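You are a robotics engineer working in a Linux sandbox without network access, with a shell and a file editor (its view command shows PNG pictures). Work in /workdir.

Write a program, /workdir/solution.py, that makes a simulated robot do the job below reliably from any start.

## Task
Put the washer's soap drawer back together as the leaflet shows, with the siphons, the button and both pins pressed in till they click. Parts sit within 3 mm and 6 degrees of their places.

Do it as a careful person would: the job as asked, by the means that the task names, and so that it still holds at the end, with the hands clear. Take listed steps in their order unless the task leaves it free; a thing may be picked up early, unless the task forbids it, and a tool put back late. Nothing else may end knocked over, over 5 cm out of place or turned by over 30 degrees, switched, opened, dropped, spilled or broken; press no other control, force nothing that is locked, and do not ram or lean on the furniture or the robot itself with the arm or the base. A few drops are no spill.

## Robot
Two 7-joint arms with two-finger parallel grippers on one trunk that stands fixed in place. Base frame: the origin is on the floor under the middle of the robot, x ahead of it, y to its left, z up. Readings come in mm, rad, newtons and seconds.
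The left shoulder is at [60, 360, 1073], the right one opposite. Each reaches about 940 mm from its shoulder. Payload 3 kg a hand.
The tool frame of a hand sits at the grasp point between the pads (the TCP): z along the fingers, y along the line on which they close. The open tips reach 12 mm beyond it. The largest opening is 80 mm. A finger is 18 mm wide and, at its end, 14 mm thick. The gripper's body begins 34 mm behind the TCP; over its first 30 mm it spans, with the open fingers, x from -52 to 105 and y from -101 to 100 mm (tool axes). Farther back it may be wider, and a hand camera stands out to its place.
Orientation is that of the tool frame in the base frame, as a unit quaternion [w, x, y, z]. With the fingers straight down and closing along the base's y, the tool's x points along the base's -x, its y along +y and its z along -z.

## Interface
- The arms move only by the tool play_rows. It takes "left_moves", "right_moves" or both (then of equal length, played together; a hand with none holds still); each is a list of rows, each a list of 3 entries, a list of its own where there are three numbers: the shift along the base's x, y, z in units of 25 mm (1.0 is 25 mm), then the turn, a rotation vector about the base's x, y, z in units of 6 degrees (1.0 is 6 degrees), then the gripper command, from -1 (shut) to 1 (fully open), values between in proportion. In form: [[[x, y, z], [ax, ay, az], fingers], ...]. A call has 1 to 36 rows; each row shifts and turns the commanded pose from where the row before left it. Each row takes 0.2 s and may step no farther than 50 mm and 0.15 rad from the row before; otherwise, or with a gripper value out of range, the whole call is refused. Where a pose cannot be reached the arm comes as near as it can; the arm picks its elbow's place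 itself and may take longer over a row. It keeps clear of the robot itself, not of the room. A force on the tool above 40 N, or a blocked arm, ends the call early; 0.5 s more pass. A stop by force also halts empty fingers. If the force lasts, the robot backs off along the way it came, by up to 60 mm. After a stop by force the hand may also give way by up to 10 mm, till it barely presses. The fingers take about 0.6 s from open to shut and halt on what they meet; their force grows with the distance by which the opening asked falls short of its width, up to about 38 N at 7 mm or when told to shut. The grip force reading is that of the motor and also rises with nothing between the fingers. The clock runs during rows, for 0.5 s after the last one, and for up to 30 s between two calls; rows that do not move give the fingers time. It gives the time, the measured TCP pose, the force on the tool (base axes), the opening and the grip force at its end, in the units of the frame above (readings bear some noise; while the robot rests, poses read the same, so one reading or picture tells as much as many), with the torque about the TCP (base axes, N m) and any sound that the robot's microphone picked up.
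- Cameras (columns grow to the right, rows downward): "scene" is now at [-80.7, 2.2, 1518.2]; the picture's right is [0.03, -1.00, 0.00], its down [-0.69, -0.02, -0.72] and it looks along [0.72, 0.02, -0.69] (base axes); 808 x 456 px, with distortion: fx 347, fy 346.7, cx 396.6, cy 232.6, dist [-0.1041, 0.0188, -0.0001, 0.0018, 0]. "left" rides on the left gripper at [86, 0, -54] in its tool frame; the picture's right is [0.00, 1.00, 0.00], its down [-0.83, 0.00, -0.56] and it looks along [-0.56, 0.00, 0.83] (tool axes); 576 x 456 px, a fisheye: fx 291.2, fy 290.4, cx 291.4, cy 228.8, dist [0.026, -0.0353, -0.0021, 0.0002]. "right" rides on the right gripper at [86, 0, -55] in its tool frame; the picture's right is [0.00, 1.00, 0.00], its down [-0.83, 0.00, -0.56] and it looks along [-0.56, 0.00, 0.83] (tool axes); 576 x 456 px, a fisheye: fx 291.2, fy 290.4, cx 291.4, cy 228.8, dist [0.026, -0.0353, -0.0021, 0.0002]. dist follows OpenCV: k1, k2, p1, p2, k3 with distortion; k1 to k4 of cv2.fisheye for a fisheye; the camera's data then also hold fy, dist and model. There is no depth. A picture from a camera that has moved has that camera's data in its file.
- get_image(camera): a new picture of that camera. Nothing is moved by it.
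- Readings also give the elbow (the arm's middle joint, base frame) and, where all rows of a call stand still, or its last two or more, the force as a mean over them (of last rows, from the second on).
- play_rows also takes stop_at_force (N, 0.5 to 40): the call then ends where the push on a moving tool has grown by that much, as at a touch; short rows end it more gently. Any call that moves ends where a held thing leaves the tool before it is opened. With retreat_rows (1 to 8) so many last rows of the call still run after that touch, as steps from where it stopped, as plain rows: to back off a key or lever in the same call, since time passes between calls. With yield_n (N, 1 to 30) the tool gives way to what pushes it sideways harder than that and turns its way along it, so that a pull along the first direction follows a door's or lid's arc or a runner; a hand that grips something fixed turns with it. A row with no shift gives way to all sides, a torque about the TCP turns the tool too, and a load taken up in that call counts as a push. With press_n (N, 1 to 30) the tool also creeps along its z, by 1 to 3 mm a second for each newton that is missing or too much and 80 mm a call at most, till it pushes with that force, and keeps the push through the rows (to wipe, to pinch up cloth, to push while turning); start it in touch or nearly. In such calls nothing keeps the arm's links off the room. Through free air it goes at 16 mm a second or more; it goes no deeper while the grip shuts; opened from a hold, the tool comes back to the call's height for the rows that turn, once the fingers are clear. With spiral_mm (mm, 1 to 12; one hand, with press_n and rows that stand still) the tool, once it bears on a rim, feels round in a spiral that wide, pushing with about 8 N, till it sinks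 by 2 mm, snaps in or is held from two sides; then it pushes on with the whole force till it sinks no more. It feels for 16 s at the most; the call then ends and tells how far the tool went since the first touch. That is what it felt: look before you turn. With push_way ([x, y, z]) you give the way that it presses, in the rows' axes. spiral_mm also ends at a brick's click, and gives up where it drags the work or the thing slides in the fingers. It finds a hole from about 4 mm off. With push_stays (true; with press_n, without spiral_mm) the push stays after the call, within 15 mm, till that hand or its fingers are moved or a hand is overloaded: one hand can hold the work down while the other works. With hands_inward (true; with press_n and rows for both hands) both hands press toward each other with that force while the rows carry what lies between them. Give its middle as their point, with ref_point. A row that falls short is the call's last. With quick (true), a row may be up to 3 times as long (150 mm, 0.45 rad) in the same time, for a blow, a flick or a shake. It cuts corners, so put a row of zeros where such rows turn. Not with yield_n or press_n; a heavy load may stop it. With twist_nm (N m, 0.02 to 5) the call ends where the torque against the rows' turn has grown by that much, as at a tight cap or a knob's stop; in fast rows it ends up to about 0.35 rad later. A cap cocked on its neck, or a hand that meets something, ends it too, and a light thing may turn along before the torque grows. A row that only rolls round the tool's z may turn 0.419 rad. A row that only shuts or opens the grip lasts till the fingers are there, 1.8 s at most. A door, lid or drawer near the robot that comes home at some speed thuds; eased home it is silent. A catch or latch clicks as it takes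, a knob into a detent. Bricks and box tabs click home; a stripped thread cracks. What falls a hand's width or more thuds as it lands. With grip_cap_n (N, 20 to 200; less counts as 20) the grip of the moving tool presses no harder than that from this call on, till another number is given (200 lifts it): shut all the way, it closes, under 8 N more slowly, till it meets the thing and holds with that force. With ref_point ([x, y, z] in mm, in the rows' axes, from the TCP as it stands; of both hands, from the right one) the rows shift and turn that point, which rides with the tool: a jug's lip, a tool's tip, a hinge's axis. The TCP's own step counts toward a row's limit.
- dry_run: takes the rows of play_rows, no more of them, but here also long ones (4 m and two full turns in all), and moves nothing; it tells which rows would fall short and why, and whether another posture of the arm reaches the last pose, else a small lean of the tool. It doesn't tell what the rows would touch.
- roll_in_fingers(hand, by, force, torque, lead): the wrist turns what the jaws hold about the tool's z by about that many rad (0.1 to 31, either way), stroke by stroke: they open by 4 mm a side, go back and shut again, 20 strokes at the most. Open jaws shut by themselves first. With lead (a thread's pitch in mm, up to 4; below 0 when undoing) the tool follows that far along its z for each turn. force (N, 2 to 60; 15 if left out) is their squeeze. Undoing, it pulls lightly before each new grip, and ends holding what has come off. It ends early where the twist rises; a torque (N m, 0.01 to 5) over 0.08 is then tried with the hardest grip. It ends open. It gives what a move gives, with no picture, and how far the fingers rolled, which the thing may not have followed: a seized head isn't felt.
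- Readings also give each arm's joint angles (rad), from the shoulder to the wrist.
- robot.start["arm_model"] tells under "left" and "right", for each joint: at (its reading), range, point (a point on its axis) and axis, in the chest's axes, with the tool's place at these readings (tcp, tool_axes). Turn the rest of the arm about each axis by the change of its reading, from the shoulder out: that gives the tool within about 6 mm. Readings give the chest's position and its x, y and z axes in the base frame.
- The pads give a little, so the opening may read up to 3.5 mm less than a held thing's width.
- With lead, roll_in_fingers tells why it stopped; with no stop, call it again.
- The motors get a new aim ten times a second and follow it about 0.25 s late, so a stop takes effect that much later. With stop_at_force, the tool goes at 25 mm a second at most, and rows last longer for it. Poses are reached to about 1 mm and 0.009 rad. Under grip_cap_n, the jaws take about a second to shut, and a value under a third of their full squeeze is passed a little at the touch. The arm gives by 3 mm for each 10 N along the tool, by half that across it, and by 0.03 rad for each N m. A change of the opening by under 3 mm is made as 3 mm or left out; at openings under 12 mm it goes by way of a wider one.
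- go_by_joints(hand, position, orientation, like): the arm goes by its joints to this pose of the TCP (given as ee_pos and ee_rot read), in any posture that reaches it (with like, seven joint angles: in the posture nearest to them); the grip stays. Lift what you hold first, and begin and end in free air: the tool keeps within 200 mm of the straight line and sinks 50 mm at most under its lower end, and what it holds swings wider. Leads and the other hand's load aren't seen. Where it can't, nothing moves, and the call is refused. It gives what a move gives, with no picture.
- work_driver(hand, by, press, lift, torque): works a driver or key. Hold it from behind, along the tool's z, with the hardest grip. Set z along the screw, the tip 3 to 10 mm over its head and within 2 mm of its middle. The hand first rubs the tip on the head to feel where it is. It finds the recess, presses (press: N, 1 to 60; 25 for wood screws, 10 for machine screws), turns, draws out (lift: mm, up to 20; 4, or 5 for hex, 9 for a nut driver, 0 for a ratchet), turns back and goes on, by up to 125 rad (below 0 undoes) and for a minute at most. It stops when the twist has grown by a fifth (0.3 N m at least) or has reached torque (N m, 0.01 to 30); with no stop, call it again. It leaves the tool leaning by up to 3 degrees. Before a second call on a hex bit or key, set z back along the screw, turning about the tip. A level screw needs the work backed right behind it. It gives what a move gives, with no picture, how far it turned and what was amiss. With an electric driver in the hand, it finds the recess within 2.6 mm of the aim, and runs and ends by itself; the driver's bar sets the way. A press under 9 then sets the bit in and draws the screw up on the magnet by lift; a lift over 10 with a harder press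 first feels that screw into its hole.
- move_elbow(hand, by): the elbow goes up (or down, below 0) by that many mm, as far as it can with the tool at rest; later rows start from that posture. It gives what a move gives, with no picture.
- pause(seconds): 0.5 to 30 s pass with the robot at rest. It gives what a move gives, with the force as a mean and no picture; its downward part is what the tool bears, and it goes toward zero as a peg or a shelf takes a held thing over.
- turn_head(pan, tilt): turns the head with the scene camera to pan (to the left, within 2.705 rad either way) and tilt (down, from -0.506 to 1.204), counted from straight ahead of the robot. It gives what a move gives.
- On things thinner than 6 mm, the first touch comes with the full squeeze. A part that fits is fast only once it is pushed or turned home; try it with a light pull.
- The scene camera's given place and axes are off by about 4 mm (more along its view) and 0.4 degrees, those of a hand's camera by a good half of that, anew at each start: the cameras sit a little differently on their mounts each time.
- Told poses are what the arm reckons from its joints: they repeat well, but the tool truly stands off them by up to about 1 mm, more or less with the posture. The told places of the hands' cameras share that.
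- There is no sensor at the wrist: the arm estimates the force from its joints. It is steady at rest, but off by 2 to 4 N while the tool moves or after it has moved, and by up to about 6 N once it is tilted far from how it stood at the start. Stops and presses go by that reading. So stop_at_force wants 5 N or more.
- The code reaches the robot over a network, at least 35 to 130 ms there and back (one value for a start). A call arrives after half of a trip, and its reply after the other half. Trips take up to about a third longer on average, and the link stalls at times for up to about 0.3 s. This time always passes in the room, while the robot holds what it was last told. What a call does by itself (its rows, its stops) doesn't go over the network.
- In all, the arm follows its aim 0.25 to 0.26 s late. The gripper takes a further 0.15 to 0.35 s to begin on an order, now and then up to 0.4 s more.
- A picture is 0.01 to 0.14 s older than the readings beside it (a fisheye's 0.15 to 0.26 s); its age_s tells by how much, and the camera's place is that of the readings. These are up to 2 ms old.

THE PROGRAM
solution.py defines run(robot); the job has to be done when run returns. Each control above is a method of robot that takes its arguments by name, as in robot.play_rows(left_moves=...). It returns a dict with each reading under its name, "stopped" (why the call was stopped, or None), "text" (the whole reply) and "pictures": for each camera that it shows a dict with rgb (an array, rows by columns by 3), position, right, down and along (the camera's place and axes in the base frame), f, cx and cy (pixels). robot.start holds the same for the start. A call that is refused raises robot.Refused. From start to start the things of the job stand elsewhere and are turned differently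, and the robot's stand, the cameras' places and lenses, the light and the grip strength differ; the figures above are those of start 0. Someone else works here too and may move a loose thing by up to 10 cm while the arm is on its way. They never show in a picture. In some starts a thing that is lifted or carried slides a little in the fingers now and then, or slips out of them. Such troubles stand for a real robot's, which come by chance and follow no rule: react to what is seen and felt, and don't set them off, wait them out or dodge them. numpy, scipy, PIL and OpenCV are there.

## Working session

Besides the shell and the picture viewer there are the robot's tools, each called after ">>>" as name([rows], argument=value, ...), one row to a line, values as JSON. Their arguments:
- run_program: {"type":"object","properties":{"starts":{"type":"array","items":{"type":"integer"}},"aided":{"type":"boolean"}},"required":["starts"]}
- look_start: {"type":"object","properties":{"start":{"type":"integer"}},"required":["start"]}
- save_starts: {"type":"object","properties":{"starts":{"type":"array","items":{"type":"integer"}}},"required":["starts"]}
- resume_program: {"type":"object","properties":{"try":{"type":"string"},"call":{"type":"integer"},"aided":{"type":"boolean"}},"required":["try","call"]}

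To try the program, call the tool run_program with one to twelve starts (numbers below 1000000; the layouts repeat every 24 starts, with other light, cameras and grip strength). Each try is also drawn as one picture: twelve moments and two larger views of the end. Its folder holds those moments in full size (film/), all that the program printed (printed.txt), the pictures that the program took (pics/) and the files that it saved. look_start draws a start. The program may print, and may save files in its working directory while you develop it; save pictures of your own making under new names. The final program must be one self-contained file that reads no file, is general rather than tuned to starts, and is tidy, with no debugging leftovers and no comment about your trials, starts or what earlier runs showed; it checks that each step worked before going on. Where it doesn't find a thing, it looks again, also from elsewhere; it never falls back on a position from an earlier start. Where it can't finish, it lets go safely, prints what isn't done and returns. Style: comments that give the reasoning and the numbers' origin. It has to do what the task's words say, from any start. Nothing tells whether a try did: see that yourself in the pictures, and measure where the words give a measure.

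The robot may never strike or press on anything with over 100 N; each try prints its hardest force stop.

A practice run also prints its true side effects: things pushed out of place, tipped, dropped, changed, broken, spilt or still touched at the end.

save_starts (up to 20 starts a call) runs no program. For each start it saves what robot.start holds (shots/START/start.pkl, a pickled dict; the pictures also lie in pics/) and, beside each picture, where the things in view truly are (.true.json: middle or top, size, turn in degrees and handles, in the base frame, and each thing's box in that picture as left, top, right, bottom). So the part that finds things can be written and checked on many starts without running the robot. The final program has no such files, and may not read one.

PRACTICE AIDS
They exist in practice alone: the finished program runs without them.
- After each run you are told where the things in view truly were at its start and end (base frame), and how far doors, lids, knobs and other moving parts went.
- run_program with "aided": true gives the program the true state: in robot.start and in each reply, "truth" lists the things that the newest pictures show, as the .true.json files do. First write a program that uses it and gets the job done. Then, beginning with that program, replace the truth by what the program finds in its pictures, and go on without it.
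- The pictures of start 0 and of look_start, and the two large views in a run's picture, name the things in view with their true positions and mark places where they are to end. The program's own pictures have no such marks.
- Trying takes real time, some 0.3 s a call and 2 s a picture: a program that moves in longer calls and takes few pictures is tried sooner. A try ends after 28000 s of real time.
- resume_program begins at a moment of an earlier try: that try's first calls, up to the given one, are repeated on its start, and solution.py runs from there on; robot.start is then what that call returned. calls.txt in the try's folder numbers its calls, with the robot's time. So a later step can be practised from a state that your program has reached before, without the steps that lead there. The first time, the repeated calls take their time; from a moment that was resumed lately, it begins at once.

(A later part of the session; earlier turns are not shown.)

```bash
cd /workdir; cat src/e_grips.py
```

```text
# ----------------------------------------------------------- grips and places

# pose: the tool in the held part's frame. entry: the same before the fingers close; it may be a
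# little askew, for the pads turn a light part square. width: of the part between the pads.
# opening: on the way in. use: 'seat' fits the part, 'pass' offers it to the other hand, 'move'
# only carries it over the bench, 'pinch' takes it from wherever it fell.
Grip = namedtuple('Grip', 'pose entry width opening use lean')
LEANS = (0, 10, -10, 20, -20, 30, -30, 25, -25, 40, -40)   # a leaning hand reaches farther


def grips(use, x, y, tips, way, width, clear, leans=(0,), skews=(), frame=np.eye(4), flips=(0, 180)):
    """Grips from above with the finger tips at this height, the plainest first. The hand leans
    about the line it closes on. clear is the room for each finger; skews are rotation vectors."""
    found = []
    for skew, lean, flip in itertools.product([np.zeros(3), *skews, *-np.array(skews)], leans, flips):
        height = tips + 12 * np.cos(np.radians(lean)) + 9 * abs(np.sin(np.radians(lean)))
        pose = frame @ facing(x, y, height, way + flip, lean)
        entry = frame @ shift(x, y, height) @ turn(Z, way) @ turn(skew, 1.) @ turn(Z, flip) @ turn(Y, lean) @ DOWN
        found.append((abs(lean) + 2 * np.linalg.norm(skew),
                      Grip(pose, entry, width, min(80, width + 2 * clear + .4 * abs(skew[2])), use, lean)))
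    return [grip for _, grip in sorted(found, key=lambda f: f[0])]


def plate_grips(name):
    """The tab by its edges, which centres the plate in the pads' grooves. The finger tips have
    to stay above the body's rim."""
    return grips('seat', 0, 0, 52.5, 0, 2 * SHAPES[name].boxes[1, 1, 1], 7, skews=(3 * X, 4 * Y))


def cup_grips():
    """The bays leave no room round a cup, so it is set in by its stem."""
    return (grips('seat', 0, 0, 26, 90, 10, 6) + grips('move', 0, 0, 24, 0, 50, 7, LEANS[:7])
            + grips('move', 0, 0, 24, 90, 62, 7, LEANS[:7]))


def peg_grips(name, shank_at):
    """A lying peg is lifted by its shank, the head away from the camera, and the other hand
    takes the head end on, its tips 3 mm short of the head's underside."""
    shape = SHAPES[name]
    (_, r), _, (_, length) = shape.boxes[0]
    (_, R), _, (_, top) = shape.boxes[1]
    lying = inverse(shape.rests[0])
    return (grips('seat', 0, 0, length + 3.2, 0, 2 * R, 7)
            + grips('pass', shank_at - top / 2, 0, 1.5, 0, 2 * r, 8, (0,), [12 * Z], lying, flips=[0])
            + grips('move', 0, 0, 1.5, 90, top, 6, LEANS, [12 * Z], lying)
            + grips('move', length / 2, 0, 1.5, 0, 2 * R, 6, LEANS, [25 * Z], lying)
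            + grips('move', shank_at - top / 2, 0, 1.5, 0, 2 * r, 8, LEANS, [12 * Z], lying))


GRIPS = {
    'body': (grips('move', 5, 39, 32, 0, 58, 8, LEANS[:7]) + grips('move', 15, 11.5, 38, 0, 3, 9, LEANS[:3])
             + grips('move', 2, 34, 38, 90, 4, 9, LEANS[:7])),
    'divider': plate_grips('divider'),
    'gate': plate_grips('gate'),
    'strainer': plate_grips('strainer'),
    'bleach cup': cup_grips(),
    'softener cup': cup_grips(),
    'bleach siphon': peg_grips('bleach siphon', 24),
    'softener siphon': peg_grips('softener siphon', 24),
    'cover': (grips('seat', 0, 0, 7, 90, 12, 8, LEANS[:5], [3 * X]) + grips('move', 0, 0, 5, 0, 40, 7, LEANS[:7])),
    'button': peg_grips('button', 4.5),
    'front': grips('seat', 6.9, 0, 61, 90, 8, 8, LEANS[:7], [4 * X]),   # the tips just clear its flange
    'first pin': peg_grips('first pin', 8),
    'second pin': peg_grips('second pin', 8),
}


def pinches(shape, T):
    """Grips for a part that lies anyhow at T, on any two opposite faces, the firmest first."""
    points, normals, area = surface(shape, 4000)
    lines = [Z, *(turn(Z, t)[:3, 1] for t in range(0, 180, 15 if shape.kind == 'peg' else 90))]
    found = []
    for y, lean in itertools.product([y for y in lines if abs(y @ T[2, :3]) < .6], range(-45, 46, 15)):
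        down = unit(y * (y @ T[2, :3]) - T[2, :3])
        frame = np.eye(4)
        frame[:3, :3] = turn(y, lean)[:3, :3] @ np.array([np.cross(y, down), y, down]).T
        p, square = points @ frame[:3, :3], normals @ y
        for x in p[:, 0].mean() + np.arange(-5, 6) * min(shape.radius / 5, 8):
            strip = np.abs(p[:, 0] - x) < 9
            if strip.sum() < 20:
                continue
            # The palm lies 46 mm behind the finger tips, and the pads are 17 mm long.
            first, last = p[strip, 2].min() + 2, min(p[strip, 2].max() - .1, p[:, 2].min() + 43)
            for tips in np.linspace(first, last, max(0, min(7, int((last - first) / 3 + 2)))):
                passed = strip & (p[:, 2] < tips)
                lo, hi = p[passed, 1].min(), p[passed, 1].max()
                faces = [p[passed & (p[:, 2] > tips - 17) & (square * side > .97) & (np.abs(p[:, 1] - at) < 1)]
                         for side, at in ((-1, lo), (1, hi))]
                touch = min(map(len, faces)) * area
                if touch < 12 or hi - lo > 75 or np.linalg.norm((faces[0].mean(0) - faces[1].mean(0))[::2]) > 4:
                    continue
                at = np.vstack(faces).mean(0)
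                cost = (np.linalg.norm(at - p.mean(0)) / 6 + abs(at[0] - x) / 3 + abs(lean) / 30 + 4 * abs(y @ T[2, :3])
                        - min(touch, 60) / 20 - min(tips - at[2], 6) + max(0, hi - lo - 68) / 3)
                for flip, clear in itertools.product((0, 180), (6, 3)):
                    pose = frame @ shift(x, (lo + hi) / 2, tips - 12) @ turn(Z, flip)
                    found.append((cost - clear / 2, Grip(pose, pose, hi - lo, min(80, hi - lo + 2 * clear), 'pinch', lean)))
    return [grip for _, grip in sorted(found, key=lambda f: f[0])]


# poses: the ways the part may sit, in the body's frame. entry: how far above its place it first
# meets something. clicks: it has to be pressed home.
Seat = namedtuple('Seat', 'poses entry clicks')


def seat(x, y, z, turns, entry, clicks=False):
    return Seat([shift(x, y, z) @ turn(Z, t) for t in turns], entry, clicks)


# In the leaflet's order. A round part's turns are those that leave room for the fingers.
SEATS = {
    'divider': seat(GROOVES[0], -27.5, 4, (0, 180), 51),
    'gate': seat(GROOVES[1], -27.5, 4, (0, 180), 51),
    'strainer': seat(GROOVES[2], -27.5, 4, (0, 180), 51),
    'bleach cup': seat(36, 39, 4, (0, 180), 51),
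    'softener cup': seat(-32, 39, 4, (0, 180), 51),
    'bleach siphon': seat(36, 39, 14, (90, 270), 29, True),
    'softener siphon': seat(-32, 39, 14, (90, 270), 29, True),
    'cover': seat(2, 39, RIM, (0, 180), 9),
    'button': seat(-98.5, 39, RIM - 16, (0, 180), 16, True),
    'front': seat(120.5, 0, 0, (0,), 50),
    'first pin': seat(105, 42, 39.5, (0, 180), 18.5, True),
    'second pin': seat(105, -42, 39.5, (0, 180), 18.5, True),
}


def skin(boxes, step=7):
    """Points all over the faces of these boxes."""
    points = []
    for box in boxes:
        axes = [np.linspace(lo, hi, int(np.ceil((hi - lo) / step)) + 1) for lo, hi in box]
        grid = np.array(np.meshgrid(*axes)).reshape(3, -1).T
        points.append(grid[(grid[..., None] == box).any((1, 2))])
    return np.vstack(points)


@functools.lru_cache(None)
def hand_skin(opening):
    boxes = hand_boxes(opening)
    return np.vstack([skin(boxes[:6], 7), skin(boxes[6:-1], 12), skin(boxes[-1:], 30)])


def hands_clear(given, taken, tool):
    """True if a hand at the pose tool in the other's frame can come in and shut, and the other open."""
    boxes = np.vstack([hand_boxes(given.width), hand_boxes(min(80, given.width + 20))[:6]]) + [-2, 2]
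    for back, opening in ((0, taken.width), (0, taken.opening), (20, taken.opening), (45, taken.opening)):
        points = apply(drawn_back(tool, back), hand_skin(round(opening)))[:, None]
        if ((points > boxes[..., 0]) & (points < boxes[..., 1])).all(-1).any():
            return False
    return True


class Terrain:
    """A height map of the bench and the things (boxes, pose) on it, grown by a margin. What is
    free on it can also be reached from straight above."""
    CELL, CORNER, SIZE = 2., np.array([100, -900]), (600, 900)

    def __init__(self, things, margin=4):
        tiles = []
        for boxes, pose in things:
            for box in boxes:
                levels = np.linspace(*box[2], int(np.ptp(box[2]) * np.hypot(*pose[:2, 2]) / 5) + 2)   # slices follow a leaning thing
                tiles += [apply(pose, corners([*box[:2], z])) for z in zip(levels, levels[1:])]
        self.height = np.full(self.SIZE, BENCH, np.float32)
        for tile in sorted(tiles, key=lambda t: t[:, 2].max()):
            hull = cv2.convexHull(self.cells(tile)[:, ::-1].copy())
            cv2.fillConvexPoly(self.height, hull, tile[:, 2].max() + min(margin - 2, 3))
        size = 2 * round(margin / self.CELL) + 1
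        self.height = cv2.dilate(self.height, cv2.getStructuringElement(cv2.MORPH_ELLIPSE, (size, size)))

    def cells(self, points):
        return np.clip((points[..., :2] - self.CORNER) / self.CELL + .5, 0, np.subtract(self.SIZE, 1)).astype(np.int32)

    def above(self, points):
        cells = self.cells(points)
        return points[..., 2] - self.height[cells[..., 0], cells[..., 1]]

    def gap(self, poses, points):
        """For each pose the least height of the points above the map."""
        gaps = [np.zeros(0)]
        for i in range(0, len(poses), 200):
            T = np.asarray(poses[i:i + 200], np.float32)
            gaps.append(self.above(points.astype(np.float32) @ T[:, :3, :3].transpose(0, 2, 1) + T[:, None, :3, 3]).min(1))
        return np.concatenate(gaps)
```

```bash
cd /workdir; cat src/f_plan.py
```

```text
# ------------------------------------------------------------------ planning

# What a hand holds: the part, the grip and the part's pose in the tool frame.
Load = namedtuple('Load', 'name grip pose')
# An arm and a grip to take a thing with.
Way = namedtuple('Way', 'arm grip')
# How a part changes hands: the giver's tool pose, the taker's grip and the turn about the part's axis to it.
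Meeting = namedtuple('Meeting', 'tool grip roll')
# How a thing gets to another place on the bench.
Move = namedtuple('Move', 'name arm grip goal')


def can_hold(arm, tools, opening, terrain, spare=0.):
    """True for tool poses that point down, are within reach and leave the hand clear."""
    ok = tools[:, 2, 2] < -.7
    if ok.any():
        ok[ok] = within_reach(arm.side, tools[ok], spare)
        ok[ok] = terrain.gap(tools[ok], hand_skin(round(opening))) > 0
    return ok


def distance_to(box, frames, points):
    """For each level frame the least distance, seen from above, from the points to a box in it."""
    local = (points[None, :, :2] - frames[:, None, :2, 3]) @ frames[:, :2, :2]
    return np.linalg.norm(local - np.clip(local, box[:2, 0], box[:2, 1]), axis=-1).min(1)


def bounds(points):
    return np.c_[points.min(0), points.max(0)]


class Scene:
    """What is known of the things, and the choice of grips and places."""

    def __init__(self, arms):
        self.arms = arms
        self.at = {}        # poses of the things on the bench
        self.seated = {}    # poses of the fitted parts in the body's frame
        self.loose = set()  # those of them that have not clicked yet
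        self.missing = {}   # where to look for the things whose pose is not known
        self.misses = []    # the tool poses of picks that failed
        self.area = None    # the bench, as far as things were seen to stand on it

    def pose(self, name):
        return self.at['body'] @ self.seated[name] if name in self.seated else self.at[name]

    def standing(self, *but):
        """The names of the things that are not in a hand."""
        carried = self.holder and self.holder.load.name == 'body'
        return [n for n in [*self.at, *self.seated] if n not in but and not (carried and (n == 'body' or n in self.seated))]

    def solids(self, *but):
        return [(SHAPES[n].boxes, self.pose(n)) for n in self.standing(*but)]

    def walls(self, *but):
        return [(SHAPES[n].walls, self.pose(n)) for n in self.standing(*but)]

    @property
    def holder(self):
        return next((arm for arm in self.arms if arm.load), None)

    def other(self, arm):
        return self.arms[self.arms[0] is arm]

    def put(self, name, pose):
        """Note a thing's place, without the height error of the arm that saw it if it stands as usual."""
        self.missing.pop(name, None)
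        self.at[name] = pose
        if not self.astray(name):
            self.at[name] = self.lowered(name)

    def lowered(self, name):
        return SHAPES[name].grounded(self.at[name], BENCH + 6 * (SHAPES[name].kind == 'plate'))

    def astray(self, name):
        """True unless the part is on the bench, or a plate in the block, and the usual way up."""
        T = self.at[name]
        return name in SEATS and (angle(T[2, :3], SHAPES[name].rests[0][2, :3]) > 5 or apart(T, self.lowered(name)) > 2.5)

    def footprint(self, name):
        """Points round the thing's outline as seen from above."""
        hull = cv2.convexHull(apply(self.at[name], SHAPES[name].points)[:, :2].astype(np.float32))[:, 0]
        return along_line(np.c_[np.vstack([hull, hull[:1]]), np.zeros(len(hull) + 1)], 8)[0]

    def spots(self, name, now, step, twist):
        """Poses all over the bench for a thing lying as it does at now, and how far each keeps
        from the rim of the known area."""
        shape = SHAPES[name]
        grid = [np.arange(lo, hi, step) for lo, hi in self.area[:2]]
        turns = [turn(Z, t) @ shift(*-apply(now, shape.middle)[:2]) @ now for t in np.arange(0, 360, twist)]
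        poses = (np.array([shift(*p) for p in itertools.product(*grid)])[:, None] @ turns).reshape(-1, 4, 4)
        p = corners(bounds(shape.points)) @ poses[:, :2, :3].transpose(0, 2, 1) + poses[:, None, :2, 3]
        inside = np.minimum(p - self.area[:2, 0], self.area[:2, 1] - p).min((1, 2))
        return poses[inside > 10], inside[inside > 10]

    def roomy_spots(self, name, now, keep_clear=None):
        """The free ones among the spots, those with most room round them and near to now first."""
        shape = SHAPES[name]
        poses, inside = self.spots(name, now, 25, 30)
        level = shift(*-apply(now, shape.middle)[:2]) @ now
        outline, frames = bounds(apply(level, shape.points)), poses @ inverse(level)
        room = distance_to(outline, frames, np.vstack([self.footprint(n) for n in self.at if n != name]))
        ok = (room > 15) & (Terrain(self.solids(name)).gap(poses, shape.middle[None]) > 0)
        if keep_clear is not None:
            ok &= distance_to(outline, frames, keep_clear) > 25
        cost = (np.linalg.norm(frames[:, :2, 3] - apply(now, shape.middle)[:2], axis=1) / 8
                - np.minimum(room, 90) - np.minimum(inside, 50))
        return poses[ok][np.argsort(cost[ok])]

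    def seat_choices(self, name, arm, grip, terrain):
        """The poses in the body in which this arm can fit the part with this grip."""
        poses = np.array(SEATS[name].poses)
        goals = self.at['body'] @ poses
        return poses[can_hold(arm, goals @ grip.pose, grip.width + 6, terrain)
                     & (terrain.gap(goals, skin(SHAPES[name].boxes)) > -1)]

    def seat_terrain(self, name, *but):
        return Terrain(self.solids('body', name, *self.seated, *but))

    def setters(self, name, *but):
        """The arms and grips that can fit the part."""
        terrain = self.seat_terrain(name, *but)
        return [Way(arm, grip) for grip in GRIPS[name] if grip.use == 'seat' for arm in self.arms
                if len(self.seat_choices(name, arm, grip, terrain))]

    def ways(self, name, *but):
        """Every way to pick the part up that ends in its seat, wherever it may lie."""
        direct = self.setters(name, *but)
        return direct + [Way(arm, grip) for grip in GRIPS[name] if grip.use == 'pass'
                         for arm in self.arms if any(way.arm is not arm for way in direct)]

    def untried_first(self, name, ways):
        """A grip counts as tried if one near it, closing on the same line, has failed. Twice is enough."""
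        tools = [self.at[name] @ way.grip.entry for way in ways]
        misses = [sum(apart(tool, T) < 15 and abs(tool[:3, 1] @ T[:3, 1]) > .9 for T in self.misses) for tool in tools]
        return [ways[i] for i in np.argsort(misses, kind='stable') if misses[i] < 2]

    def way(self, name):
        """The plainest way from where the part lies, or None."""
        if self.astray(name):
            return self.way_from_anywhere(name)
        terrain = Terrain(self.solids(name))
        for way in self.untried_first(name, self.ways(name)):
            if can_hold(way.arm, self.at[name][None] @ way.grip.entry, way.grip.opening, terrain)[0]:
                return way

    def open_ways(self, name, ways=None, *but):
        """Yields those of the ways, by default of all pinches, that can get at a part that fell."""
        terrain, T = Terrain(self.walls(name, *but), 2), self.at[name]
        if ways is None:
            ways = [Way(arm, grip) for grip in pinches(SHAPES[name], T) for arm in self.arms]
        for arm, grip in self.untried_first(name, ways):
            if can_hold(arm, np.array([drawn_back(T @ grip.entry, mm) for mm in (0, 15, 30)]), grip.opening, terrain).all():
                yield Way(arm, grip)

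    def way_from_anywhere(self, name):
        """For a part that fell: the grip that fits it, else one that the other hand can take it
        from, else any by which it can be laid down in the open."""
        setters = self.setters(name)
        passing = (way for way in self.open_ways(name)
                   if self.meeting(way.arm, Load(name, way.grip, inverse(way.grip.pose)), setters))
        return next(itertools.chain(self.open_ways(name, setters), passing, self.open_ways(name)), None)

    def meeting(self, giver, load, setters):
        """How the other hand can take the load with a grip that fits it, or None. A lying peg is
        best taken across the giver's grip, for then the two pairs of pads square it both ways."""
        grips = [way.grip for way in setters if way.arm is not giver and np.allclose(way.grip.entry, way.grip.pose)]
        for roll in [turn(Z, t) for t in ((90, 0, 45, 135) if SHAPES[load.name].kind == 'peg' else (0,))]:
            for lean in sorted({abs(grip.lean) for grip in grips}):
                found = [(cost, Meeting(tool, grip, roll)) for grip in grips if abs(grip.lean) == lean
                         and hands_clear(load.grip, grip, load.pose @ roll @ grip.pose)
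                         for cost, tool in self.meeting_place(giver, load.pose @ roll @ grip.pose)]
                if found:
                    return min(found, key=lambda f: f[0])[1]

    def meeting_place(self, giver, taken):
        """Yields the cost and pose of the giver's tool, if there is one, that lets the other tool
        stand at taken in its frame: each wrist on its own side, low over a free part of the bench."""
        wrists = np.array([-250 * Z, apply(taken, -250 * Z)])
        left = giver.side * unit(wrists[0] - wrists[1])
        ahead = unit(np.cross(left, wrists.mean(0) + 1))
        frame = np.eye(4)
        frame[:3, :3] = ahead, left, np.cross(ahead, left)
        terrain = Terrain(self.solids(), 15)
        places = np.array(list(itertools.product(range(420, 681, 20), range(-160, 161, 20), range(820, 971, 25))))
        below = places[:, 2] - terrain.above(places[:, None] + circle(0, 0, 0, 40, 12)).min(1)
        cost = places[:, 2] + 3 * below + np.abs(places[:, 1]) / 8 + 3 * np.maximum(0, self.area[0, 0] + 70 - places[:, 0])
        turns = [turn(Y, t) @ frame for t in range(0, 360, 30)]
        turns = [R for R in turns if max(R[2, 2], (R @ taken)[2, 2]) < .2]
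        tools = np.array([shift(*p) for p in places])[:, None] @ turns
        tools, cost = tools.reshape(-1, 4, 4), np.repeat(cost, len(turns))
        ok = np.ones(len(tools), bool)
        for side, poses in ((giver.side, tools), (-giver.side, tools @ taken), (-giver.side, tools @ drawn_back(taken, 100))):
            ok &= within_reach(side, poses, 20)
            cost = cost + 200 * poses[:, 2, 2] + 10 * np.abs(posture(side, poses)[3] + .8)
        for i in np.flatnonzero(ok)[np.argsort(cost[ok])]:
            if terrain.gap([tools[i], tools[i] @ taken], hand_skin(30)).min() > 15:
                yield cost[i], tools[i]
                return

    def lifts(self, name, *but):
        """The arms and grips that can lift the thing where it lies."""
        terrain = Terrain(self.solids(name, *but))
        return [way for way in self.untried_first(name, [Way(arm, grip) for grip in GRIPS[name] for arm in self.arms])
                if can_hold(way.arm, self.at[name][None] @ way.grip.entry, way.grip.opening, terrain)[0]]

    def carries(self, name, poses, *but, pinch=False):
        """Moves to those of the poses that one grip can both start from and end at, in their order."""
        terrain = Terrain(self.solids(name, *but))
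        lifts = list(itertools.islice(self.open_ways(name) if pinch else self.lifts(name, *but), 12))
        for i in range(0, len(poses) if lifts else 0, 40):
            for arm, grip in lifts:
                ok = can_hold(arm, up(poses[i:i + 40] @ grip.pose, 3 * pinch), grip.opening, terrain, 10)
                if ok.any():
                    yield Move(name, arm, grip, poses[i + ok.argmax()])

    def move_aside(self, name, keep_clear=None, pinch=False):
        """A move to a roomy place from which the part can go on to its seat, or None. With
        keep_clear, getting off those points is enough."""
        poses, terrain = self.roomy_spots(name, self.at[name], keep_clear), Terrain(self.solids(name))
        onward = np.zeros(len(poses), bool)
        for way in self.ways(name):
            if np.allclose(way.grip.entry, way.grip.pose) and not way.grip.lean:
                onward[~onward] = can_hold(way.arm, poses[~onward] @ way.grip.pose, way.grip.opening + 10, terrain, 30)
        move = next(self.carries(name, poses[onward], pinch=pinch), None)
        return move if move or keep_clear is None else next(self.carries(name, poses), None)

    def body_costs(self, poses, spare):
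        """For each pose of the body, about how many extra moves the parts' reach would call for."""
        cost = np.zeros(len(poses))
        for name in SEATS.keys() & self.at.keys():
            kind, place = SHAPES[name].kind, self.at[name][:2, 3]
            fits = {arm: np.any([within_reach(arm.side, poses @ pose @ grip.pose, spare) for pose in SEATS[name].poses
                                 for grip in GRIPS[name][:2 // len(SEATS[name].poses)]], 0) for arm in self.arms}
            lifters = {a for a in self.arms if a.side * place[1] >= 0 or np.hypot(*place - (60, 360 * a.side)) < 770}
            setters = [a for a in self.arms if (lifters - {a} if kind == 'peg' else a in lifters)]
            cost += np.where(np.any([fits[a] for a in setters], 0), 0,
                             np.where(np.any(list(fits.values()), 0) & (kind != 'plate'), 1.5, 100))
        return cost

    def body_moves(self, shun=None):
        """The moves that bring the body to a place where the hands can fit all that is left; none
        if it stands well, unless it is to make room for the part shun. A move counts 1, and a
        thing that stands close part of one."""
        now = self.at['body']
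        poses = self.spots('body', now, 20, 15)[0]
        poses = np.vstack([now[None], poses[(np.abs(poses[:, 1, 3]) < 260) & (poses[:, 0, 3] < 780)]])
        shifts = np.linalg.norm((poses - now)[:, :3, 3], axis=1)
        cost = self.body_costs(poses, 25) + 1 + shifts / 500 + 100 * (shifts < 30) * bool(shun)
        cost[0] = 100 if shun else self.body_costs(now[None], 5)[0]
        least, blocks = np.r_[4, np.full(len(poses) - 1, 15)], {}
        for name in self.at.keys() - {'body'}:
            kind = SHAPES[name].kind
            length = 147 if kind == 'stand' or 'pin' in name else 122   # these are still there when the front is on
            gap = distance_to(np.array([(-115, length), (-70, 70)]), poses, self.footprint(name))
            blocks[name] = gap < least
            cost += np.where(blocks[name], 100 if kind in ('stand', 'plate') else 1.5,
                             .6 * ramp(gap, 100 if kind == 'peg' else 45, 15))
            cost += 5 * ramp(gap, 110, 15) * (name == shun)
        for i in np.argsort(cost)[:150]:
            if cost[i] > 99:
                break
            if i == 0:
                return []
            blockers = [n for n in sorted(blocks) if blocks[n][i]]
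            last = next(self.carries('body', poses[i:i + 1], *blockers), None)
            if last:
                trial, moves = copy.copy(self), []
                for name in blockers:
                    moves.append(trial.move_aside(name, apply(poses[i], skin([[(-125, 150), (-80, 80), (0, 1)]], 15))))
                    trial.at = {**trial.at, name: moves[-1].goal} if moves[-1] else trial.at
                if all(moves):
                    return moves + [last]
        raise Stuck('no place was found for the body that both hands can work at')

    def freeing_moves(self, name):
        """Moves that should open a way for a part that has none: its own, a neighbour's or the body's."""
        astray, seatable = self.astray(name), self.ways(name)
        if not astray and seatable and (move := self.move_aside(name)):
            return [move]
        places = [apply(T, SHAPES[name].middle) for T in (self.at[name], self.at['body'] @ SEATS[name].poses[0])]
        places = places[:1] if astray else places
        around = np.vstack([p + circle(0, 0, 0, r) for p in places for r in (1, 50, 100)])
        movable = [n for n in self.at if n in GRIPS and n != name and SHAPES[n].kind != 'plate'
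                   and distance_to(np.zeros((2, 2)), np.array([shift(*p) for p in places]), self.footprint(n)).min() < 200]
        movable.sort(key=lambda n: n == 'body')
        body_in_way = not seatable
        for group in [*itertools.combinations(movable, 1), *itertools.combinations(movable, 2)]:
            gone = [*group, *(self.seated if 'body' in group else ())]
            if any(self.open_ways(name, None, *gone)) if astray else self.ways(name, *gone) and self.lifts(name, *gone):
                for other in group:
                    if other != 'body' and (move := self.move_aside(other, around)):
                        return [move]
                if 'body' in group:
                    body_in_way = True
                    break
        inside = (np.abs(apply(inverse(self.at['body']), places[0])) < BODY)[:2].all()
        if body_in_way and not inside:
            return self.body_moves(name)
        if not astray and (move := self.move_aside(name, pinch=True)):
            return [move]
        raise Stuck(f'the {name} lies where the fingers cannot get at it')
```

```bash
cd /workdir; cat lg.sh; ls runs | tail -15; ./lg.sh 030_start73 | tail -40
```

```text
#!/bin/bash
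# short view of a log
grep -E "INJECT|AGAIN|TROUBLE|FAILED|INSPECT|sunk|pushed|\] way|snapped False" runs/$1*/log.txt | grep -v "slipped out" | sed 's/array//g; s/[()]//g; s/  */ /g' | cut -c1-170 | awk -v m=${2:-3} '{k=$2 $3 ($4 ~ /^v[0-9]/ ? "" : $4) ($2=="TROUBLE" ? $5 $6 : ""); c[k]++; if (c[k]<=m) print}'
028_start64
028_start65
029_start54
030_start66
030_start67
030_start68
030_start69
030_start70
030_start71
030_start72
030_start73
030_start77
030_start78
030_start85
030_start89
[335] AGAIN front v069 0.04 [ 426.2 -299.2 775. ] tilt 0 in body [434.9 137.7 35. ] true []
[362] AGAIN front v073 0.08 [272.6 638.9 775. ] tilt 0 in body [ -17.6 -698.3 35. ] true []
[362] FAILED ^^^^^^^^^^^^^^^^^^^^
```

```bash
cd /workdir; ./lg.sh 030_start72 | grep -n -i -B6 -A12 "slipped" | head -80; cat src/c_wiew_seek.py
```

```text
# ------------------------------------------------- a part that lies anyhow

@functools.lru_cache(None)
def surface(shape, count):
    """Points spread evenly over a shape, their outward normals and the area that each stands for."""
    hulls = [ConvexHull(piece) for piece in shape.solid]
    triangles = np.vstack([hull.points[hull.simplices] for hull in hulls])
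    total = np.cumsum(areas(triangles))
    i = np.searchsorted(total, (np.arange(count) + .5) * total[-1] / count)
    points = np.einsum('ij,ijk->ik', np.random.default_rng(0).dirichlet((1, 1, 1), count), triangles[i])
    normals = np.vstack([hull.equations[:, :3] for hull in hulls])[i]
    free = np.all([((points + .1 * normals) @ h.equations[:, :3].T + h.equations[:, 3]).max(1) > 0 for h in hulls], 0)
    return points[free], normals[free], total[-1] / count


def areas(triangles):
    return np.linalg.norm(cross(triangles[:, 1] - triangles[:, 0], triangles[:, 2] - triangles[:, 0]), axis=1) / 2


def witness(view, colour, others, alike):
    """A function that tells what the view says of points: 1 if it shows the colour there, -1 if
    not, 0 if they are hidden or in front of one of the things alike, which have that colour too."""
    pixels = np.stack(np.meshgrid(*(np.arange(0, n, 2) for n in view.size)), -1)
    rays = view.rays(pixels.reshape(-1, 2))
    reach = lambda things, grow: np.min([np.full(len(rays), np.inf)] + [
        first_hit(view.eye, rays, T, boxes, grow) for boxes, T in things], 0).reshape(pixels.shape[:2])
    depth = reach([(hand_boxes(view.opening)[:8], view.tool), *others], 0)
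    says = (2 * view.colour(colour)[::2, ::2] - 1) * view.inside(pixels) * (reach(alike, 2) >= depth)

    def ask(points):
        cells = np.clip(view.project(points) / 2 + .5, 0, np.subtract(says.shape[::-1], 1)).astype(int)
        at = cells[..., 1], cells[..., 0]
        return says[at] * (np.linalg.norm(points - view.eye, axis=-1) < depth[at])
    return ask


def likely_poses(views, shape, others, alike, near, radius):
    """Yields poses of any tilt in which the shape covers most of its colour and least of anything
    else. Round each lump of space that shows the colour from all sides, random poses climb uphill."""
    rng, ground = np.random.default_rng(0), Terrain(others, 2)
    witnesses = [witness(view, shape.colour, others, alike) for view in views]
    points, normals, _ = surface(shape, 400)
    points = points - shape.middle

    def worth(turns, places):
        R = turns.as_matrix().transpose(0, 2, 1)
        p, n = points @ R + places[:, None], normals @ R
        total = -len(views) * ramp(ground.above(p), -2, -8)
        for view, ask in zip(views, witnesses):   # a point counts by its area in the picture
            back = (view.eye - p) / 250
            total = total + ask(p) * np.maximum(0, dot(n, back)) / dot(back, back) ** 1.5
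        return total.sum(1)

    cell = np.arange(-radius, radius, 4)
    grid = np.stack(np.meshgrid(near[0] + cell, near[1] + cell, BENCH + np.arange(2, 110, 4)), -1)
    votes = np.array([ask(grid) for ask in witnesses])
    lumps = np.maximum(0, votes.sum(0) + 2 * np.minimum(0, votes.min(0)) - 1) * (ground.above(grid) > 0)
    blurred = lambda size: ndimage.gaussian_filter(lumps, size * min(shape.radius, 40) / 4)
    peaks = blurred(.3) - blurred(.9)
    quarters = Rotation.concatenate([Rotation.identity(100), Rotation.create_group('O')])   # now and then another face up
    for _ in range(3):
        gaps = np.linalg.norm(grid - grid.reshape(-1, 3)[peaks.argmax()], axis=-1)
        weight = (lumps * (gaps < shape.radius)).ravel()
        if peaks.max() <= 0 or not weight.any():
            return
        turns = Rotation.random(1500, random_state=rng)
        places = rng.choice(grid.reshape(-1, 3), 1500, p=weight / weight.sum()) + rng.normal(0, shape.radius / 8, (1500, 3))
        scores = worth(turns, places)
        for size in np.geomspace(1, .08, 24):
            kept = np.repeat(np.argsort(-scores)[:int(15 + 85 * size)], 10)   # each stays, and tries nine steps
            steps = rng.normal(0, size, (len(kept), 6)) * (rng.random((len(kept), 6)) < .5)
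            hops = rng.integers(0, len(quarters), len(kept))
            steps[::10], hops[::10] = 0, 0
            turns = turns[kept] * Rotation.from_rotvec(.4 * steps[:, 3:]) * quarters[hops]
            places = places[kept] + min(shape.radius / 4, 10) * steps[:, :3]
            scores = worth(turns, places)
            best = scores.reshape(-1, 10).argmax(1) + np.arange(0, len(kept), 10)
            turns, places, scores = turns[best], places[best], scores[best]
        poses = []
        for i in np.argsort(-scores):
            T = nudge(np.r_[places[i], np.degrees(turns[i].as_rotvec())]) @ shift(*-shape.middle)
            if scores[i] > .8 * scores.max() and all(mismatch(shape, T, other) > 4 for other in poses):
                poses.append(T)
        yield poses[:4]
        peaks[gaps < 1.5 * shape.radius] = 0


def mismatch(shape, A, B):
    """How far the shape at A sticks out of itself at B; 0 for poses that look the same."""
    return np.linalg.norm(apply(A, shape.points)[:, None] - apply(B, shape.points), axis=-1).min(1).max()


def flat_on_bench(shape, T):
    """The pose with a face of the shape's hull on the bench if T lies within 5 degrees and 3 mm of it."""
    hull = ConvexHull(shape.points)
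    normals = hull.equations[:, :3] @ T[:3, :3].T
    size = areas(hull.points[hull.simplices]) * (angle(normals, -Z) < 5)
    flat = about(apply(T, shape.middle), turn(swing(normals[size.argmax()], -Z), 1.)) @ T
    if size.max() > 5 and apart(flat, shape.grounded(flat, BENCH)) < 3:
        return shape.grounded(flat, BENCH)


def mouth(cup):
    """The inner edge of a cup's rim."""
    return Shape('mouth', cup.colour, cup.walls, [], [window(-28, 28, -22, 22, 44)])


def mouth_shows(views, cup, T, others):
    """A cup's outline is the same either way up. Above 0 if its mouth shows at T."""
    total = 0
    for view in views:
        points, pixels, normals, _ = visible_edges(view, mouth(cup), T, others)
        if len(points):
            total += np.sum((find_edges(view, cup.colour, pixels, normals, 1.5, True)[1] > .1) - .35)
    return total


def sunk_at(views, shape, T, others):
    """The fit of a part that may sit in a bay or slot at T, or None. It goes by edges alone, for
    the part may stand against its own colour, and of a peg only the head shows. Over half of the
    outline is found if it is there, a quarter at most if not."""
    peg = shape.kind == 'peg'
    if peg:
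        shape = copy.copy(shape)
        shape.pieces = shape.pieces[1:]
    result = fit(views, shape, T, others, (2, 3, 3 if peg else .5, .1, .5, 2), T, reach=3, plain=True)
    if result.count <= 15:   # the bay's walls may hide all of a cup's outline
        return sunk_at(views, mouth(shape), T, others) if shape.kind == 'cup' else None
    return result if result.rough > .4 else None


def handle_shows(views, front, T, others):
    """The front's outline, too, is much the same either way round. Above 0 if its grey handle shows at T."""
    handle = Shape('handle', 'bright', [front.boxes[2].ravel()])
    return -contrast(views, handle, T, [*others, (front.boxes[:1], T)])[0]


def seek(views, shape, others, alike, near, radius):
    """Look for a part that may lie on anything, at any tilt."""
    def settled(T, reach=3):
        result = fit(views, shape, T, others, (5, 5, 5, 8, 8, 8), reach=reach)
        flat = flat_on_bench(shape, result.pose)
        if flat is not None:
            result = fit(views, shape, flat, others, reach=2)
        found = rated(views, shape, result, others)
        through_bench = apply(found.pose, np.vstack(shape.solid))[:, 2].min() < BENCH - 5
        return found._replace(score=found.score / (1 + through_bench))

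    found = Found(0., None) if shape.kind == 'plate' else search(views, shape, others, near, radius)
    for poses in likely_poses(views, shape, others, alike, near, radius):
        found = max([found, *map(settled, poses)], key=lambda f: f.score)
        if found.score > .6:
            break
    if not found.score:
        return found
    if shape.kind == 'cup':   # its three sizes are much alike, so try it on its other faces
        quarters = [turn(X, 90), turn(Y, 90), turn(Z, 90), turn(Y, 90) @ turn(X, 90), turn(Z, 90) @ turn(X, 90)]
        found = max([found, *(settled(found.pose @ about(shape.middle, R), 6) for R in quarters)], key=lambda f: f.score)
        ends = found.pose, found.pose @ about(shape.middle, turn(X, 180))
        return found._replace(pose=max(ends, key=lambda T: mouth_shows(views, shape, T, others)))
    if shape.kind == 'front':
        twins = [settled(found.pose @ about(shape.boxes[0].mean(1), turn(axis, 180))) for axis in (X, Y, Z)]
        return max([found, *twins], key=lambda f: f.score + 2 * handle_shows(views, shape, f.pose, others))
    if shape.kind == 'peg':   # of its equal poses, the one with x down, as in rests
        return found._replace(pose=found.pose @ turn(Z, heading(-found.pose[2])))
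    return found
```

```bash
cd /workdir; tail -50 runs/030_start73/log.txt | cut -c1-260; echo; tail -30 runs/030_start73/calls.txt | cut -c1-200 | head -5; sed -n '315,335p' runs/030_start73/calls.txt | cut -c1-400
```

```text
[258] == checkpoint button
[259] travel left 861 1.4 0.3 [ 0.5 -0.8 -0.9  2.6 -0.6  1.3  0.1]
[259] unwind right 0 [-2.6  0.9  2.2  2.6 -0.7  1.3  0.1]
[263] locate button v058 0.90 0.90/81 [ 0.   0.1 -0.1 -2.  -0.  -0. ]
[268] grasp button 28.0 29.0
[271] load button v059 0.80/66 [-0.7  0.1  1.9 -0.  -1.2 -0.6] 28.0
[275] locate button v060 0.90 0.90/79 [ 0.  -2.7  0.3 -0.1 -0.  -0. ]
[277] locate button v061 0.95 0.95/64 [ 0.   0.3 -0.5  0.5 -0.   0. ]
[282] grasp button 6.4 8.0
[284] travel right 804 0.7 0.3 [-0.7  0.8  1.1  2.2  0.3  0.3 -1.6]
[285] load button v062 1.00/24 [ 0.5 -0.   0.7  0.   1.2  0. ] 6.4
[286] travel left 953 1.3 0.4 [ 2.4 -0.8 -1.9  2.2  0.2  0.4  0.1]
[288] meet [ 0.   0.5 -0.2  0.1 -0.2  0.4]
[289] grasp button 20.0 22.0
[292] tilt button v063 0.92/52 [ 0.2  0.5  1.1 -0.  -0.2 -0. ]
[294] travel right 929 0.5 0.3 [-2.6  0.8  2.2  2.6 -0.7  1.3  0.1]
[294] unwind left 0 [ 2.8 -0.9 -2.1  2.1  0.1  0.2  0.2]
[298] locate body v064 0.79 0.79/300 [ 0.5 -0.1 -0.2  0.   0.   0. ]
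[298] load button v065 0.76/41 [-0. -0.  0. -0. -0.  0.] 20.0
[300] locate body v066 0.85 0.85/256 [-0.4 -0.1 -0.   0.   0.   0. ]
[300] load button v067 0.71/41 [ 0.  -0.  -0.1 -0.  -0.  -0. ] 20.0
[302] down [ 0.7  0.2 19.2 -0.3  0.   0. ] F [ 2.7 -0.9  0.7] 20.0
[305] down [ 0.7  0.4  1.8 -0.4  0.2  0. ] F [ 2.2 -0.6  5.4] 20.0
[306] press [ 0.   0.   4.2  0.  -0.   0. ] F [ 1.8 -0.4  6.7] 20.0
[307] press [ 0.   0.   4.1  0.  -0.  -0. ] F [0.  0.3 9.9] 20.0
[308] press [ 0.  0.  4.  0. -0. -0.] F [-1.2  0.6 12.7] 20.0
[309] press [0. 0. 4. 0. 0. 0.] F [-2.5 -0.1 15.6] 20.0
[310]    >> heard: snap
[310] press [ 0.  0.  3. -0.  0.  0.] F [-2.3  0.6 17.5] 20.0
[313] snapped True
[313] SEATED button true []
[313] == checkpoint front
[315] locate front v068 0.81 0.85/279 [-0.5  1.1 -0.   0.   0.   0.2]
[320] grasp front 7.6 8
[322]    >> stopped in row 5 (left hand): the held thing left the tool; the commanded pose is now the measured one
[323]    >> heard: thud, thud
[324] TROUBLE the front slipped out of the fingers
[325] unwind right 0 [-2.6  0.8  2.2  2.6 -0.7  1.3  0.1]
[328] travel right 930 2.5 0.3 [ 0.1  0.3  0.2  2.  -0.1  0.8 -3.2]
[335] AGAIN front v069 0.04 [ 426.2 -299.2  775. ] tilt 0 in body [434.9 137.7  35. ] true []
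[336] travel right 929 1.3 0.3 [ 0.4 -0.7 -0.8  2.6 -0.5  1.2 -0. ]
[362] AGAIN front v073 0.08 [272.6 638.9 775. ] tilt 0 in body [ -17.6 -698.3   35. ] true []
[362] FAILED ^^^^^^^^^^^^^^^^^^^^
  File "solution.py", line 1898, in step
    self.find_again(next(iter(self.missing)))
    ~~~~~~~~~~~~~~~^^^^^^^^^^^^^^^^^^^^^^^^^^
  File "solution.py", line 1644, in find_again
    raise Stuck(f'the {name} was not found again')
<run_path>.Stuck: the front was not found again


334 639.8 s play_rows
335 639.9 s get_image
336 649.7 s play_rows
337 651.5 s play_rows
338 651.7 s get_image
315 594.2 s get_image
316 596.3 s play_rows
317 597.5 s play_rows
318 599.8 s play_rows
319 601.2 s play_rows
320 603.2 s play_rows
321 604.4 s play_rows
322 606.1 s play_rows
323 607.5 s play_rows
324 609.1 s play_rows
325 614.4 s play_rows
326 617.2 s play_rows
327 621.7 s go_by_joints
328 628.3 s play_rows
329 628.5 s get_image
330 632.1 s play_rows
331 632.3 s get_image
332 636.0 s play_rows
333 636.1 s get_image
334 639.8 s play_rows
335 639.9 s get_image
```

```bash
cd /workdir; ls runs/030_start73 runs/030_start73/film; grep -n -i -E "slip|left the tool|thud" runs/030_start72/log.txt | cut -c1-260; grep -c . runs/030_start72/log.txt; for d in runs/027* runs/028* runs/030*; do echo $d $(grep -o -E "the [a-z ]+ slipped" $d/log.txt | sort | uniq -c | tr '\n' ';'); done
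```

```text
runs/030_start73:
again_v069.pkl
again_v073.pkl
calls.txt
cp_bleachcup.pkl
cp_bleachsiphon.pkl
cp_body.pkl
cp_button.pkl
cp_cover.pkl
cp_divider.pkl
cp_front.pkl
cp_gate.pkl
cp_softenercup.pkl
cp_softenersiphon.pkl
cp_strainer.pkl
film
film.png
log.txt
pics
printed.txt
solution.py
v001_cover.pkl
v002_loadcover.pkl
v003_cover.pkl
v004_body.pkl
v005_loadbody.pkl
v006_body.pkl
v007_divider.pkl
v008_body.pkl
v009_loaddivider.pkl
v010_body.pkl
v011_loaddivider.pkl
v012_gate.pkl
v013_body.pkl
v014_loadgate.pkl
v015_loadgate.pkl
v016_body.pkl
v017_loadgate.pkl
v018_strainer.pkl
v019_body.pkl
v020_loadstrainer.pkl
v021_body.pkl
v022_loadstrainer.pkl
v023_body.pkl
v024_loadstrainer.pkl
v025_bleachcup.pkl
v026_body.pkl
v027_loadbleachcup.pkl
v028_body.pkl
v029_loadbleachcup.pkl
v030_softenercup.pkl
v031_body.pkl
v032_loadsoftenercup.pkl
v033_body.pkl
v034_loadsoftenercup.pkl
v035_loadsoftenercup.pkl
v036_bleachsiphon.pkl
v037_loadbleachsiphon.pkl
v038_tiltbleachsiphon.pkl
v039_body.pkl
v040_loadbleachsiphon.pkl
v041_body.pkl
v042_loadbleachsiphon.pkl
v043_softenersiphon.pkl
v044_loadsoftenersiphon.pkl
v045_softenersiphon.pkl
v046_softenersiphon.pkl
v047_loadsoftenersiphon.pkl
v048_tiltsoftenersiphon.pkl
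v049_body.pkl
v050_loadsoftenersiphon.pkl
v051_body.pkl
v052_loadsoftenersiphon.pkl
v053_cover.pkl
v054_body.pkl
v055_loadcover.pkl
v056_body.pkl
v057_loadcover.pkl
v058_button.pkl
v059_loadbutton.pkl
v060_button.pkl
v061_button.pkl
v062_loadbutton.pkl
v063_tiltbutton.pkl
v064_body.pkl
v065_loadbutton.pkl
v066_body.pkl
v067_loadbutton.pkl
v068_front.pkl
v069_againfront.pkl
v070_againfront.pkl
v071_againfront.pkl
v072_againfront.pkl
v073_againfront.pkl
v074_againfront.pkl
v075_againfront.pkl
v076_againfront.pkl

runs/030_start73/film:
00_0s.png
01_35s.png
02_74s.png
03_101s.png
04_139s.png
05_180s.png
06_248s.png
07_308s.png
08_383s.png
09_476s.png
10_594s.png
11_713s.png
176:[329] TROUBLE the front slipped out of the fingers
256
runs/027_start48 1 the bleach siphon slipped; 1 the divider slipped;
runs/027_start49 1 the first pin slipped;
runs/027_start50
runs/027_start51 1 the front slipped;
runs/027_start52
runs/027_start53
runs/028_start54 1 the bleach siphon slipped;
runs/028_start55 1 the softener siphon slipped; 1 the strainer slipped;
runs/028_start56 1 the bleach siphon slipped;
runs/028_start57
runs/028_start58
runs/028_start59 1 the strainer slipped;
runs/028_start60
runs/028_start61
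runs/028_start62
runs/028_start63
runs/028_start64
runs/028_start65 1 the second pin slipped;
runs/030_start66
runs/030_start67
runs/030_start68
runs/030_start69
runs/030_start70
runs/030_start71
runs/030_start72 1 the front slipped;
runs/030_start73 1 the front slipped;
runs/030_start77
runs/030_start78
runs/030_start85 1 the divider slipped;
runs/030_start89
```

```bash
cd /workdir; sed -n 160,215p runs/030_start72/log.txt | cut -c1-220; echo ------; grep -n -B12 -A12 "front slipped" runs/027_start51/log.txt | cut -c1-220; cat runs/030_start73/printed.txt | tail; ls runs/030_start73/pics | tail -20
```

```text
[307] down [-0.2  0.9  3.9 -0.2  0.  -0.1] F [2.  0.1 7.9] 20.0
[308] press [ 0.   0.   3.8 -0.   0.  -0. ] F [ 1.1  0.3 11.4] 20.0
[309] press [ 0.   0.   3.6 -0.   0.  -0. ] F [-1.3  0.7 15. ] 20.0
[310] press [-0.   0.   3.6  0.  -0.   0. ] F [-2.8 -0.1 18.5] 20.0
[311] press [-0.   0.   3.5 -0.  -0.   0. ] F [-2.   1.6 21.1] 20.0
[312] press [-0.   0.   3.4  0.  -0.  -0. ] F [-3.3  0.5 24.5] 20.0
[313]    >> heard: snap
[313] press [-0.   0.   2.6 -0.  -0.   0. ] F [-5.   1.3 27.4] 20.0
[316] snapped True
[316] SEATED button true []
[316] == checkpoint front
[316] way front right seat w8 o24 lean20 [ 6.9  0.  75.4] [-0.  -0.3 -0.9]
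[317] travel left 859 2.0 0.1 [ 0.3 -0.7 -0.7  2.6 -0.5  1.2 -0. ]
[317] unwind right 0 [-2.6  0.9  2.2  2.6 -0.7  1.3  0.1]
[321] locate front v072 0.82 0.88/200 [ 1.5 -1.5 -0.   0.   0.  -0. ]
[326] grasp front 7.4 8
[329] TROUBLE the front slipped out of the fingers
[337] AGAIN front v073 0.76 [ 902.9 -249.5  775.4] tilt 0 in body [291.5 265.9  35.4] true []
[337] way front right seat w8 o24 lean20 [ 6.9  0.  75.4] [-0.  -0.3 -0.9]
[338] travel right 865 2.4 0.3 [ 0.   1.2  0.3  0.8 -0.5  0.9 -2.5]
[339] locate front v077 0.89 0.91/200 [ 0.1 -0.5 -0.   0.   0.  -0.1]
[344] grasp front 7.4 8
[347] locate body v078 0.86 0.86/401 [ 3.7  0.1 -0.7  0.   0.  -0.4]
[347] load front v079 0.79/153 [-1.9  0.   0.4 -0.   0.2 -0. ] 7.4
[349] locate body v080 0.87 0.87/431 [ 0.1 -0.  -0.4  0.   0.   0.2]
[349] load front v081 0.77/155 [-1.4  0.   0.3 -0.   0.1 -0.1] 7.4
[351] down [18.4 -0.2 50.3 -0.1 -0.2 -0.1] F [-1.7 -2.6 -0.9] 7.4
[352]    >> stopped in row 7 (right hand): felt
[352] down [16.5 -0.3 46.9 -0.2  0.1 -0.1] F [-0.8 -1.6  1.2] 7.4
[354] locate body v082 0.88 0.88/430 [-0.2 -0.2 -0.3  0.   0.   0.1]
[354] load front v083 0.74/154 [-1.4 -0.   0.3  0.   0.1 -0.1] 7.4
[356] down [17.7  0.  49.7  0.2  0.   0.2] F [-0.4 -1.  -0.8] 7.4
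[359] down [ 0.3 -0.6 -0.3  0.2  0.1  0.1] F [-0.5 -2.7 -0.1] 7.4
[362] SEATED front true []
[362] == checkpoint first pin
[363] travel right 804 2.2 0.2 [-0.3  0.6  0.5  2.1 -0.5  0.6 -2.6]
[364] locate first pin v084 0.70 0.71/56 [-0.  -0.4  0.6 -0.5 -0.  -0. ]
[369] grasp first pin 4.8 6.0
[371] travel right 773 0.8 0.4 [-0.5  0.8  0.8  2.   0.4  0.5 -1.8]
[372] load first pin v085 0.60/15 [ 1.4  0.  -0.6 -0.  -3.9 -0.1] 4.8
[375] meet [-0.2 -0.9 -0.  -0.2  0.1  0.1]
[376] grasp first pin 14.4 16.0
[379] tilt first pin v086 0.65/49 [-0.2  0.2  0.7  0.  -0.2 -0. ]
[382] travel left 867 1.3 0.2 [ 0.9  1.1 -0.7  1.1  0.7  1.2 -1.6]
[383] locate body v087 0.83 0.83/551 [ 1.7 -0.5 -0.8  0.   0.  -0.3]
[383] load first pin v088 0.68/40 [ 0.   0.  -0.9 -0.   0.  -0. ] 14.4
[385] locate body v089 0.82 0.83/574 [ 0.2  0.2 -0.3  0.   0.   0.1]
[385] load first pin v090 0.88/40 [ 0.  0. -1. -0.  0. -0.] 14.4
[387] down [-0.4  0.4 21.9 -0.1 -0.1 -0.3] F [1.5 0.4 1.5] 14.4
[388]    >> stopped in row 6 (left hand): felt
[388] down [-0.2  0.6 20.  -0.1 -0.1 -0.3] F [1.9 0.5 2. ] 14.4
[390] locate body v091 0.81 0.82/576 [ 0.   0.  -0.3  0.   0.   0.1]
[390] load first pin v092 0.90/40 [ 0. -0. -1. -0.  0. -0.] 14.4
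[392] down [ 1.1  0.4 21.2 -0.1 -0.1  0.4] F [1.2 0.  2. ] 14.4
[395]    >> stopped in row 5 (left hand): felt
[395] down [-0.5  0.5  6.6 -0.1 -0.1  0.5] F [2.6 1.1 4.1] 14.4
------
148-[292] press [-0.7 -0.3  1.8  0.4 -0.2 -0. ] F [-5.3 -0.4 11.8] 20.5
149-[293] press [-0.8 -0.3  1.7  0.5 -0.2 -0. ] F [-6.3 -0.4 15.1] 20.5
150-[294]    >> heard: snap
151-[294] press [-0.4 -0.1  0.9  0.1 -0.3 -0. ] F [-5.3  1.3 17.4] 20.5
152-[297] snapped True
153-[297] SEATED button true []
154-[297] == checkpoint front
155-[298] travel left 859 1.1 0.4 [ 1.9  0.7 -2.4  2.6  0.5  1.1 -0.8]
156-[298] unwind right 0 [-2.5  0.9  2.2  2.6 -0.7  1.3  0.1]
157-[302] locate front v062 0.94 0.99/280 [ 0.2 -0.4 -0.   0.   0.   0.2]
158-[307] grasp front 7.6 8
159-[309]    >> stopped in row 5 (right hand): the held thing left the tool; the commanded pose is now the measured one
160:[311] TROUBLE the front slipped out of the fingers
161-[312] unwind left 0 [ 1.9  0.7 -2.4  2.6  0.5  1.1 -0.8]
162-[322] AGAIN front v063 0.67 [666.6  31.9 769.9] tilt 113 in body [ 54.8 193.1  29.9] true []
163-[322] way front left pinch w53 o65 lean15 [-11.8   0.   35.1] [1.  0.  0.1]
164-[324] travel left 823 2.4 0.4 [ 0.1  0.7  0.4  1.9 -0.6  0.4 -2.7]
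165-[325] locate front v067 0.78 0.82/278 [-0.1 -0.8  0.3 -0.2  0.  -0.1]
166-[330] grasp front 51.3 53.00000000000001
167-[333] load front v068 0.57/298 [-1.  -0.  -0.3  0.1  3.9  0.4] 51.3
168-[336] load front v069 0.48/572 [ 0.2 -0.3 -0.4 -0.1  4.4  0.6] 23.9
169-[338] meet [ 0.2  0.7  0.2 -0.1 -0.3  0.1]
170-[339] grasp front 7.6 8
171-[345] locate body v070 0.81 0.82/402 [ 0.3 -0.4 -1.8  0.   0.  -0.1]
172-[345] load front v071 0.92/266 [-0.4 -0.   4.  -0.1  3.2 -0.1] 7.6
Stopped: the front was not found again.
Not fitted: front, first pin, second pin.
384_left.json
384_left.png
387_left.json
387_left.png
390_right.json
390_right.png
392_right.json
392_right.png
394_right.json
394_right.png
396_right.json
396_right.png
399_left.json
399_left.png
401_left.json
401_left.png
404_left.json
404_left.png
406_left.json
406_left.png
```

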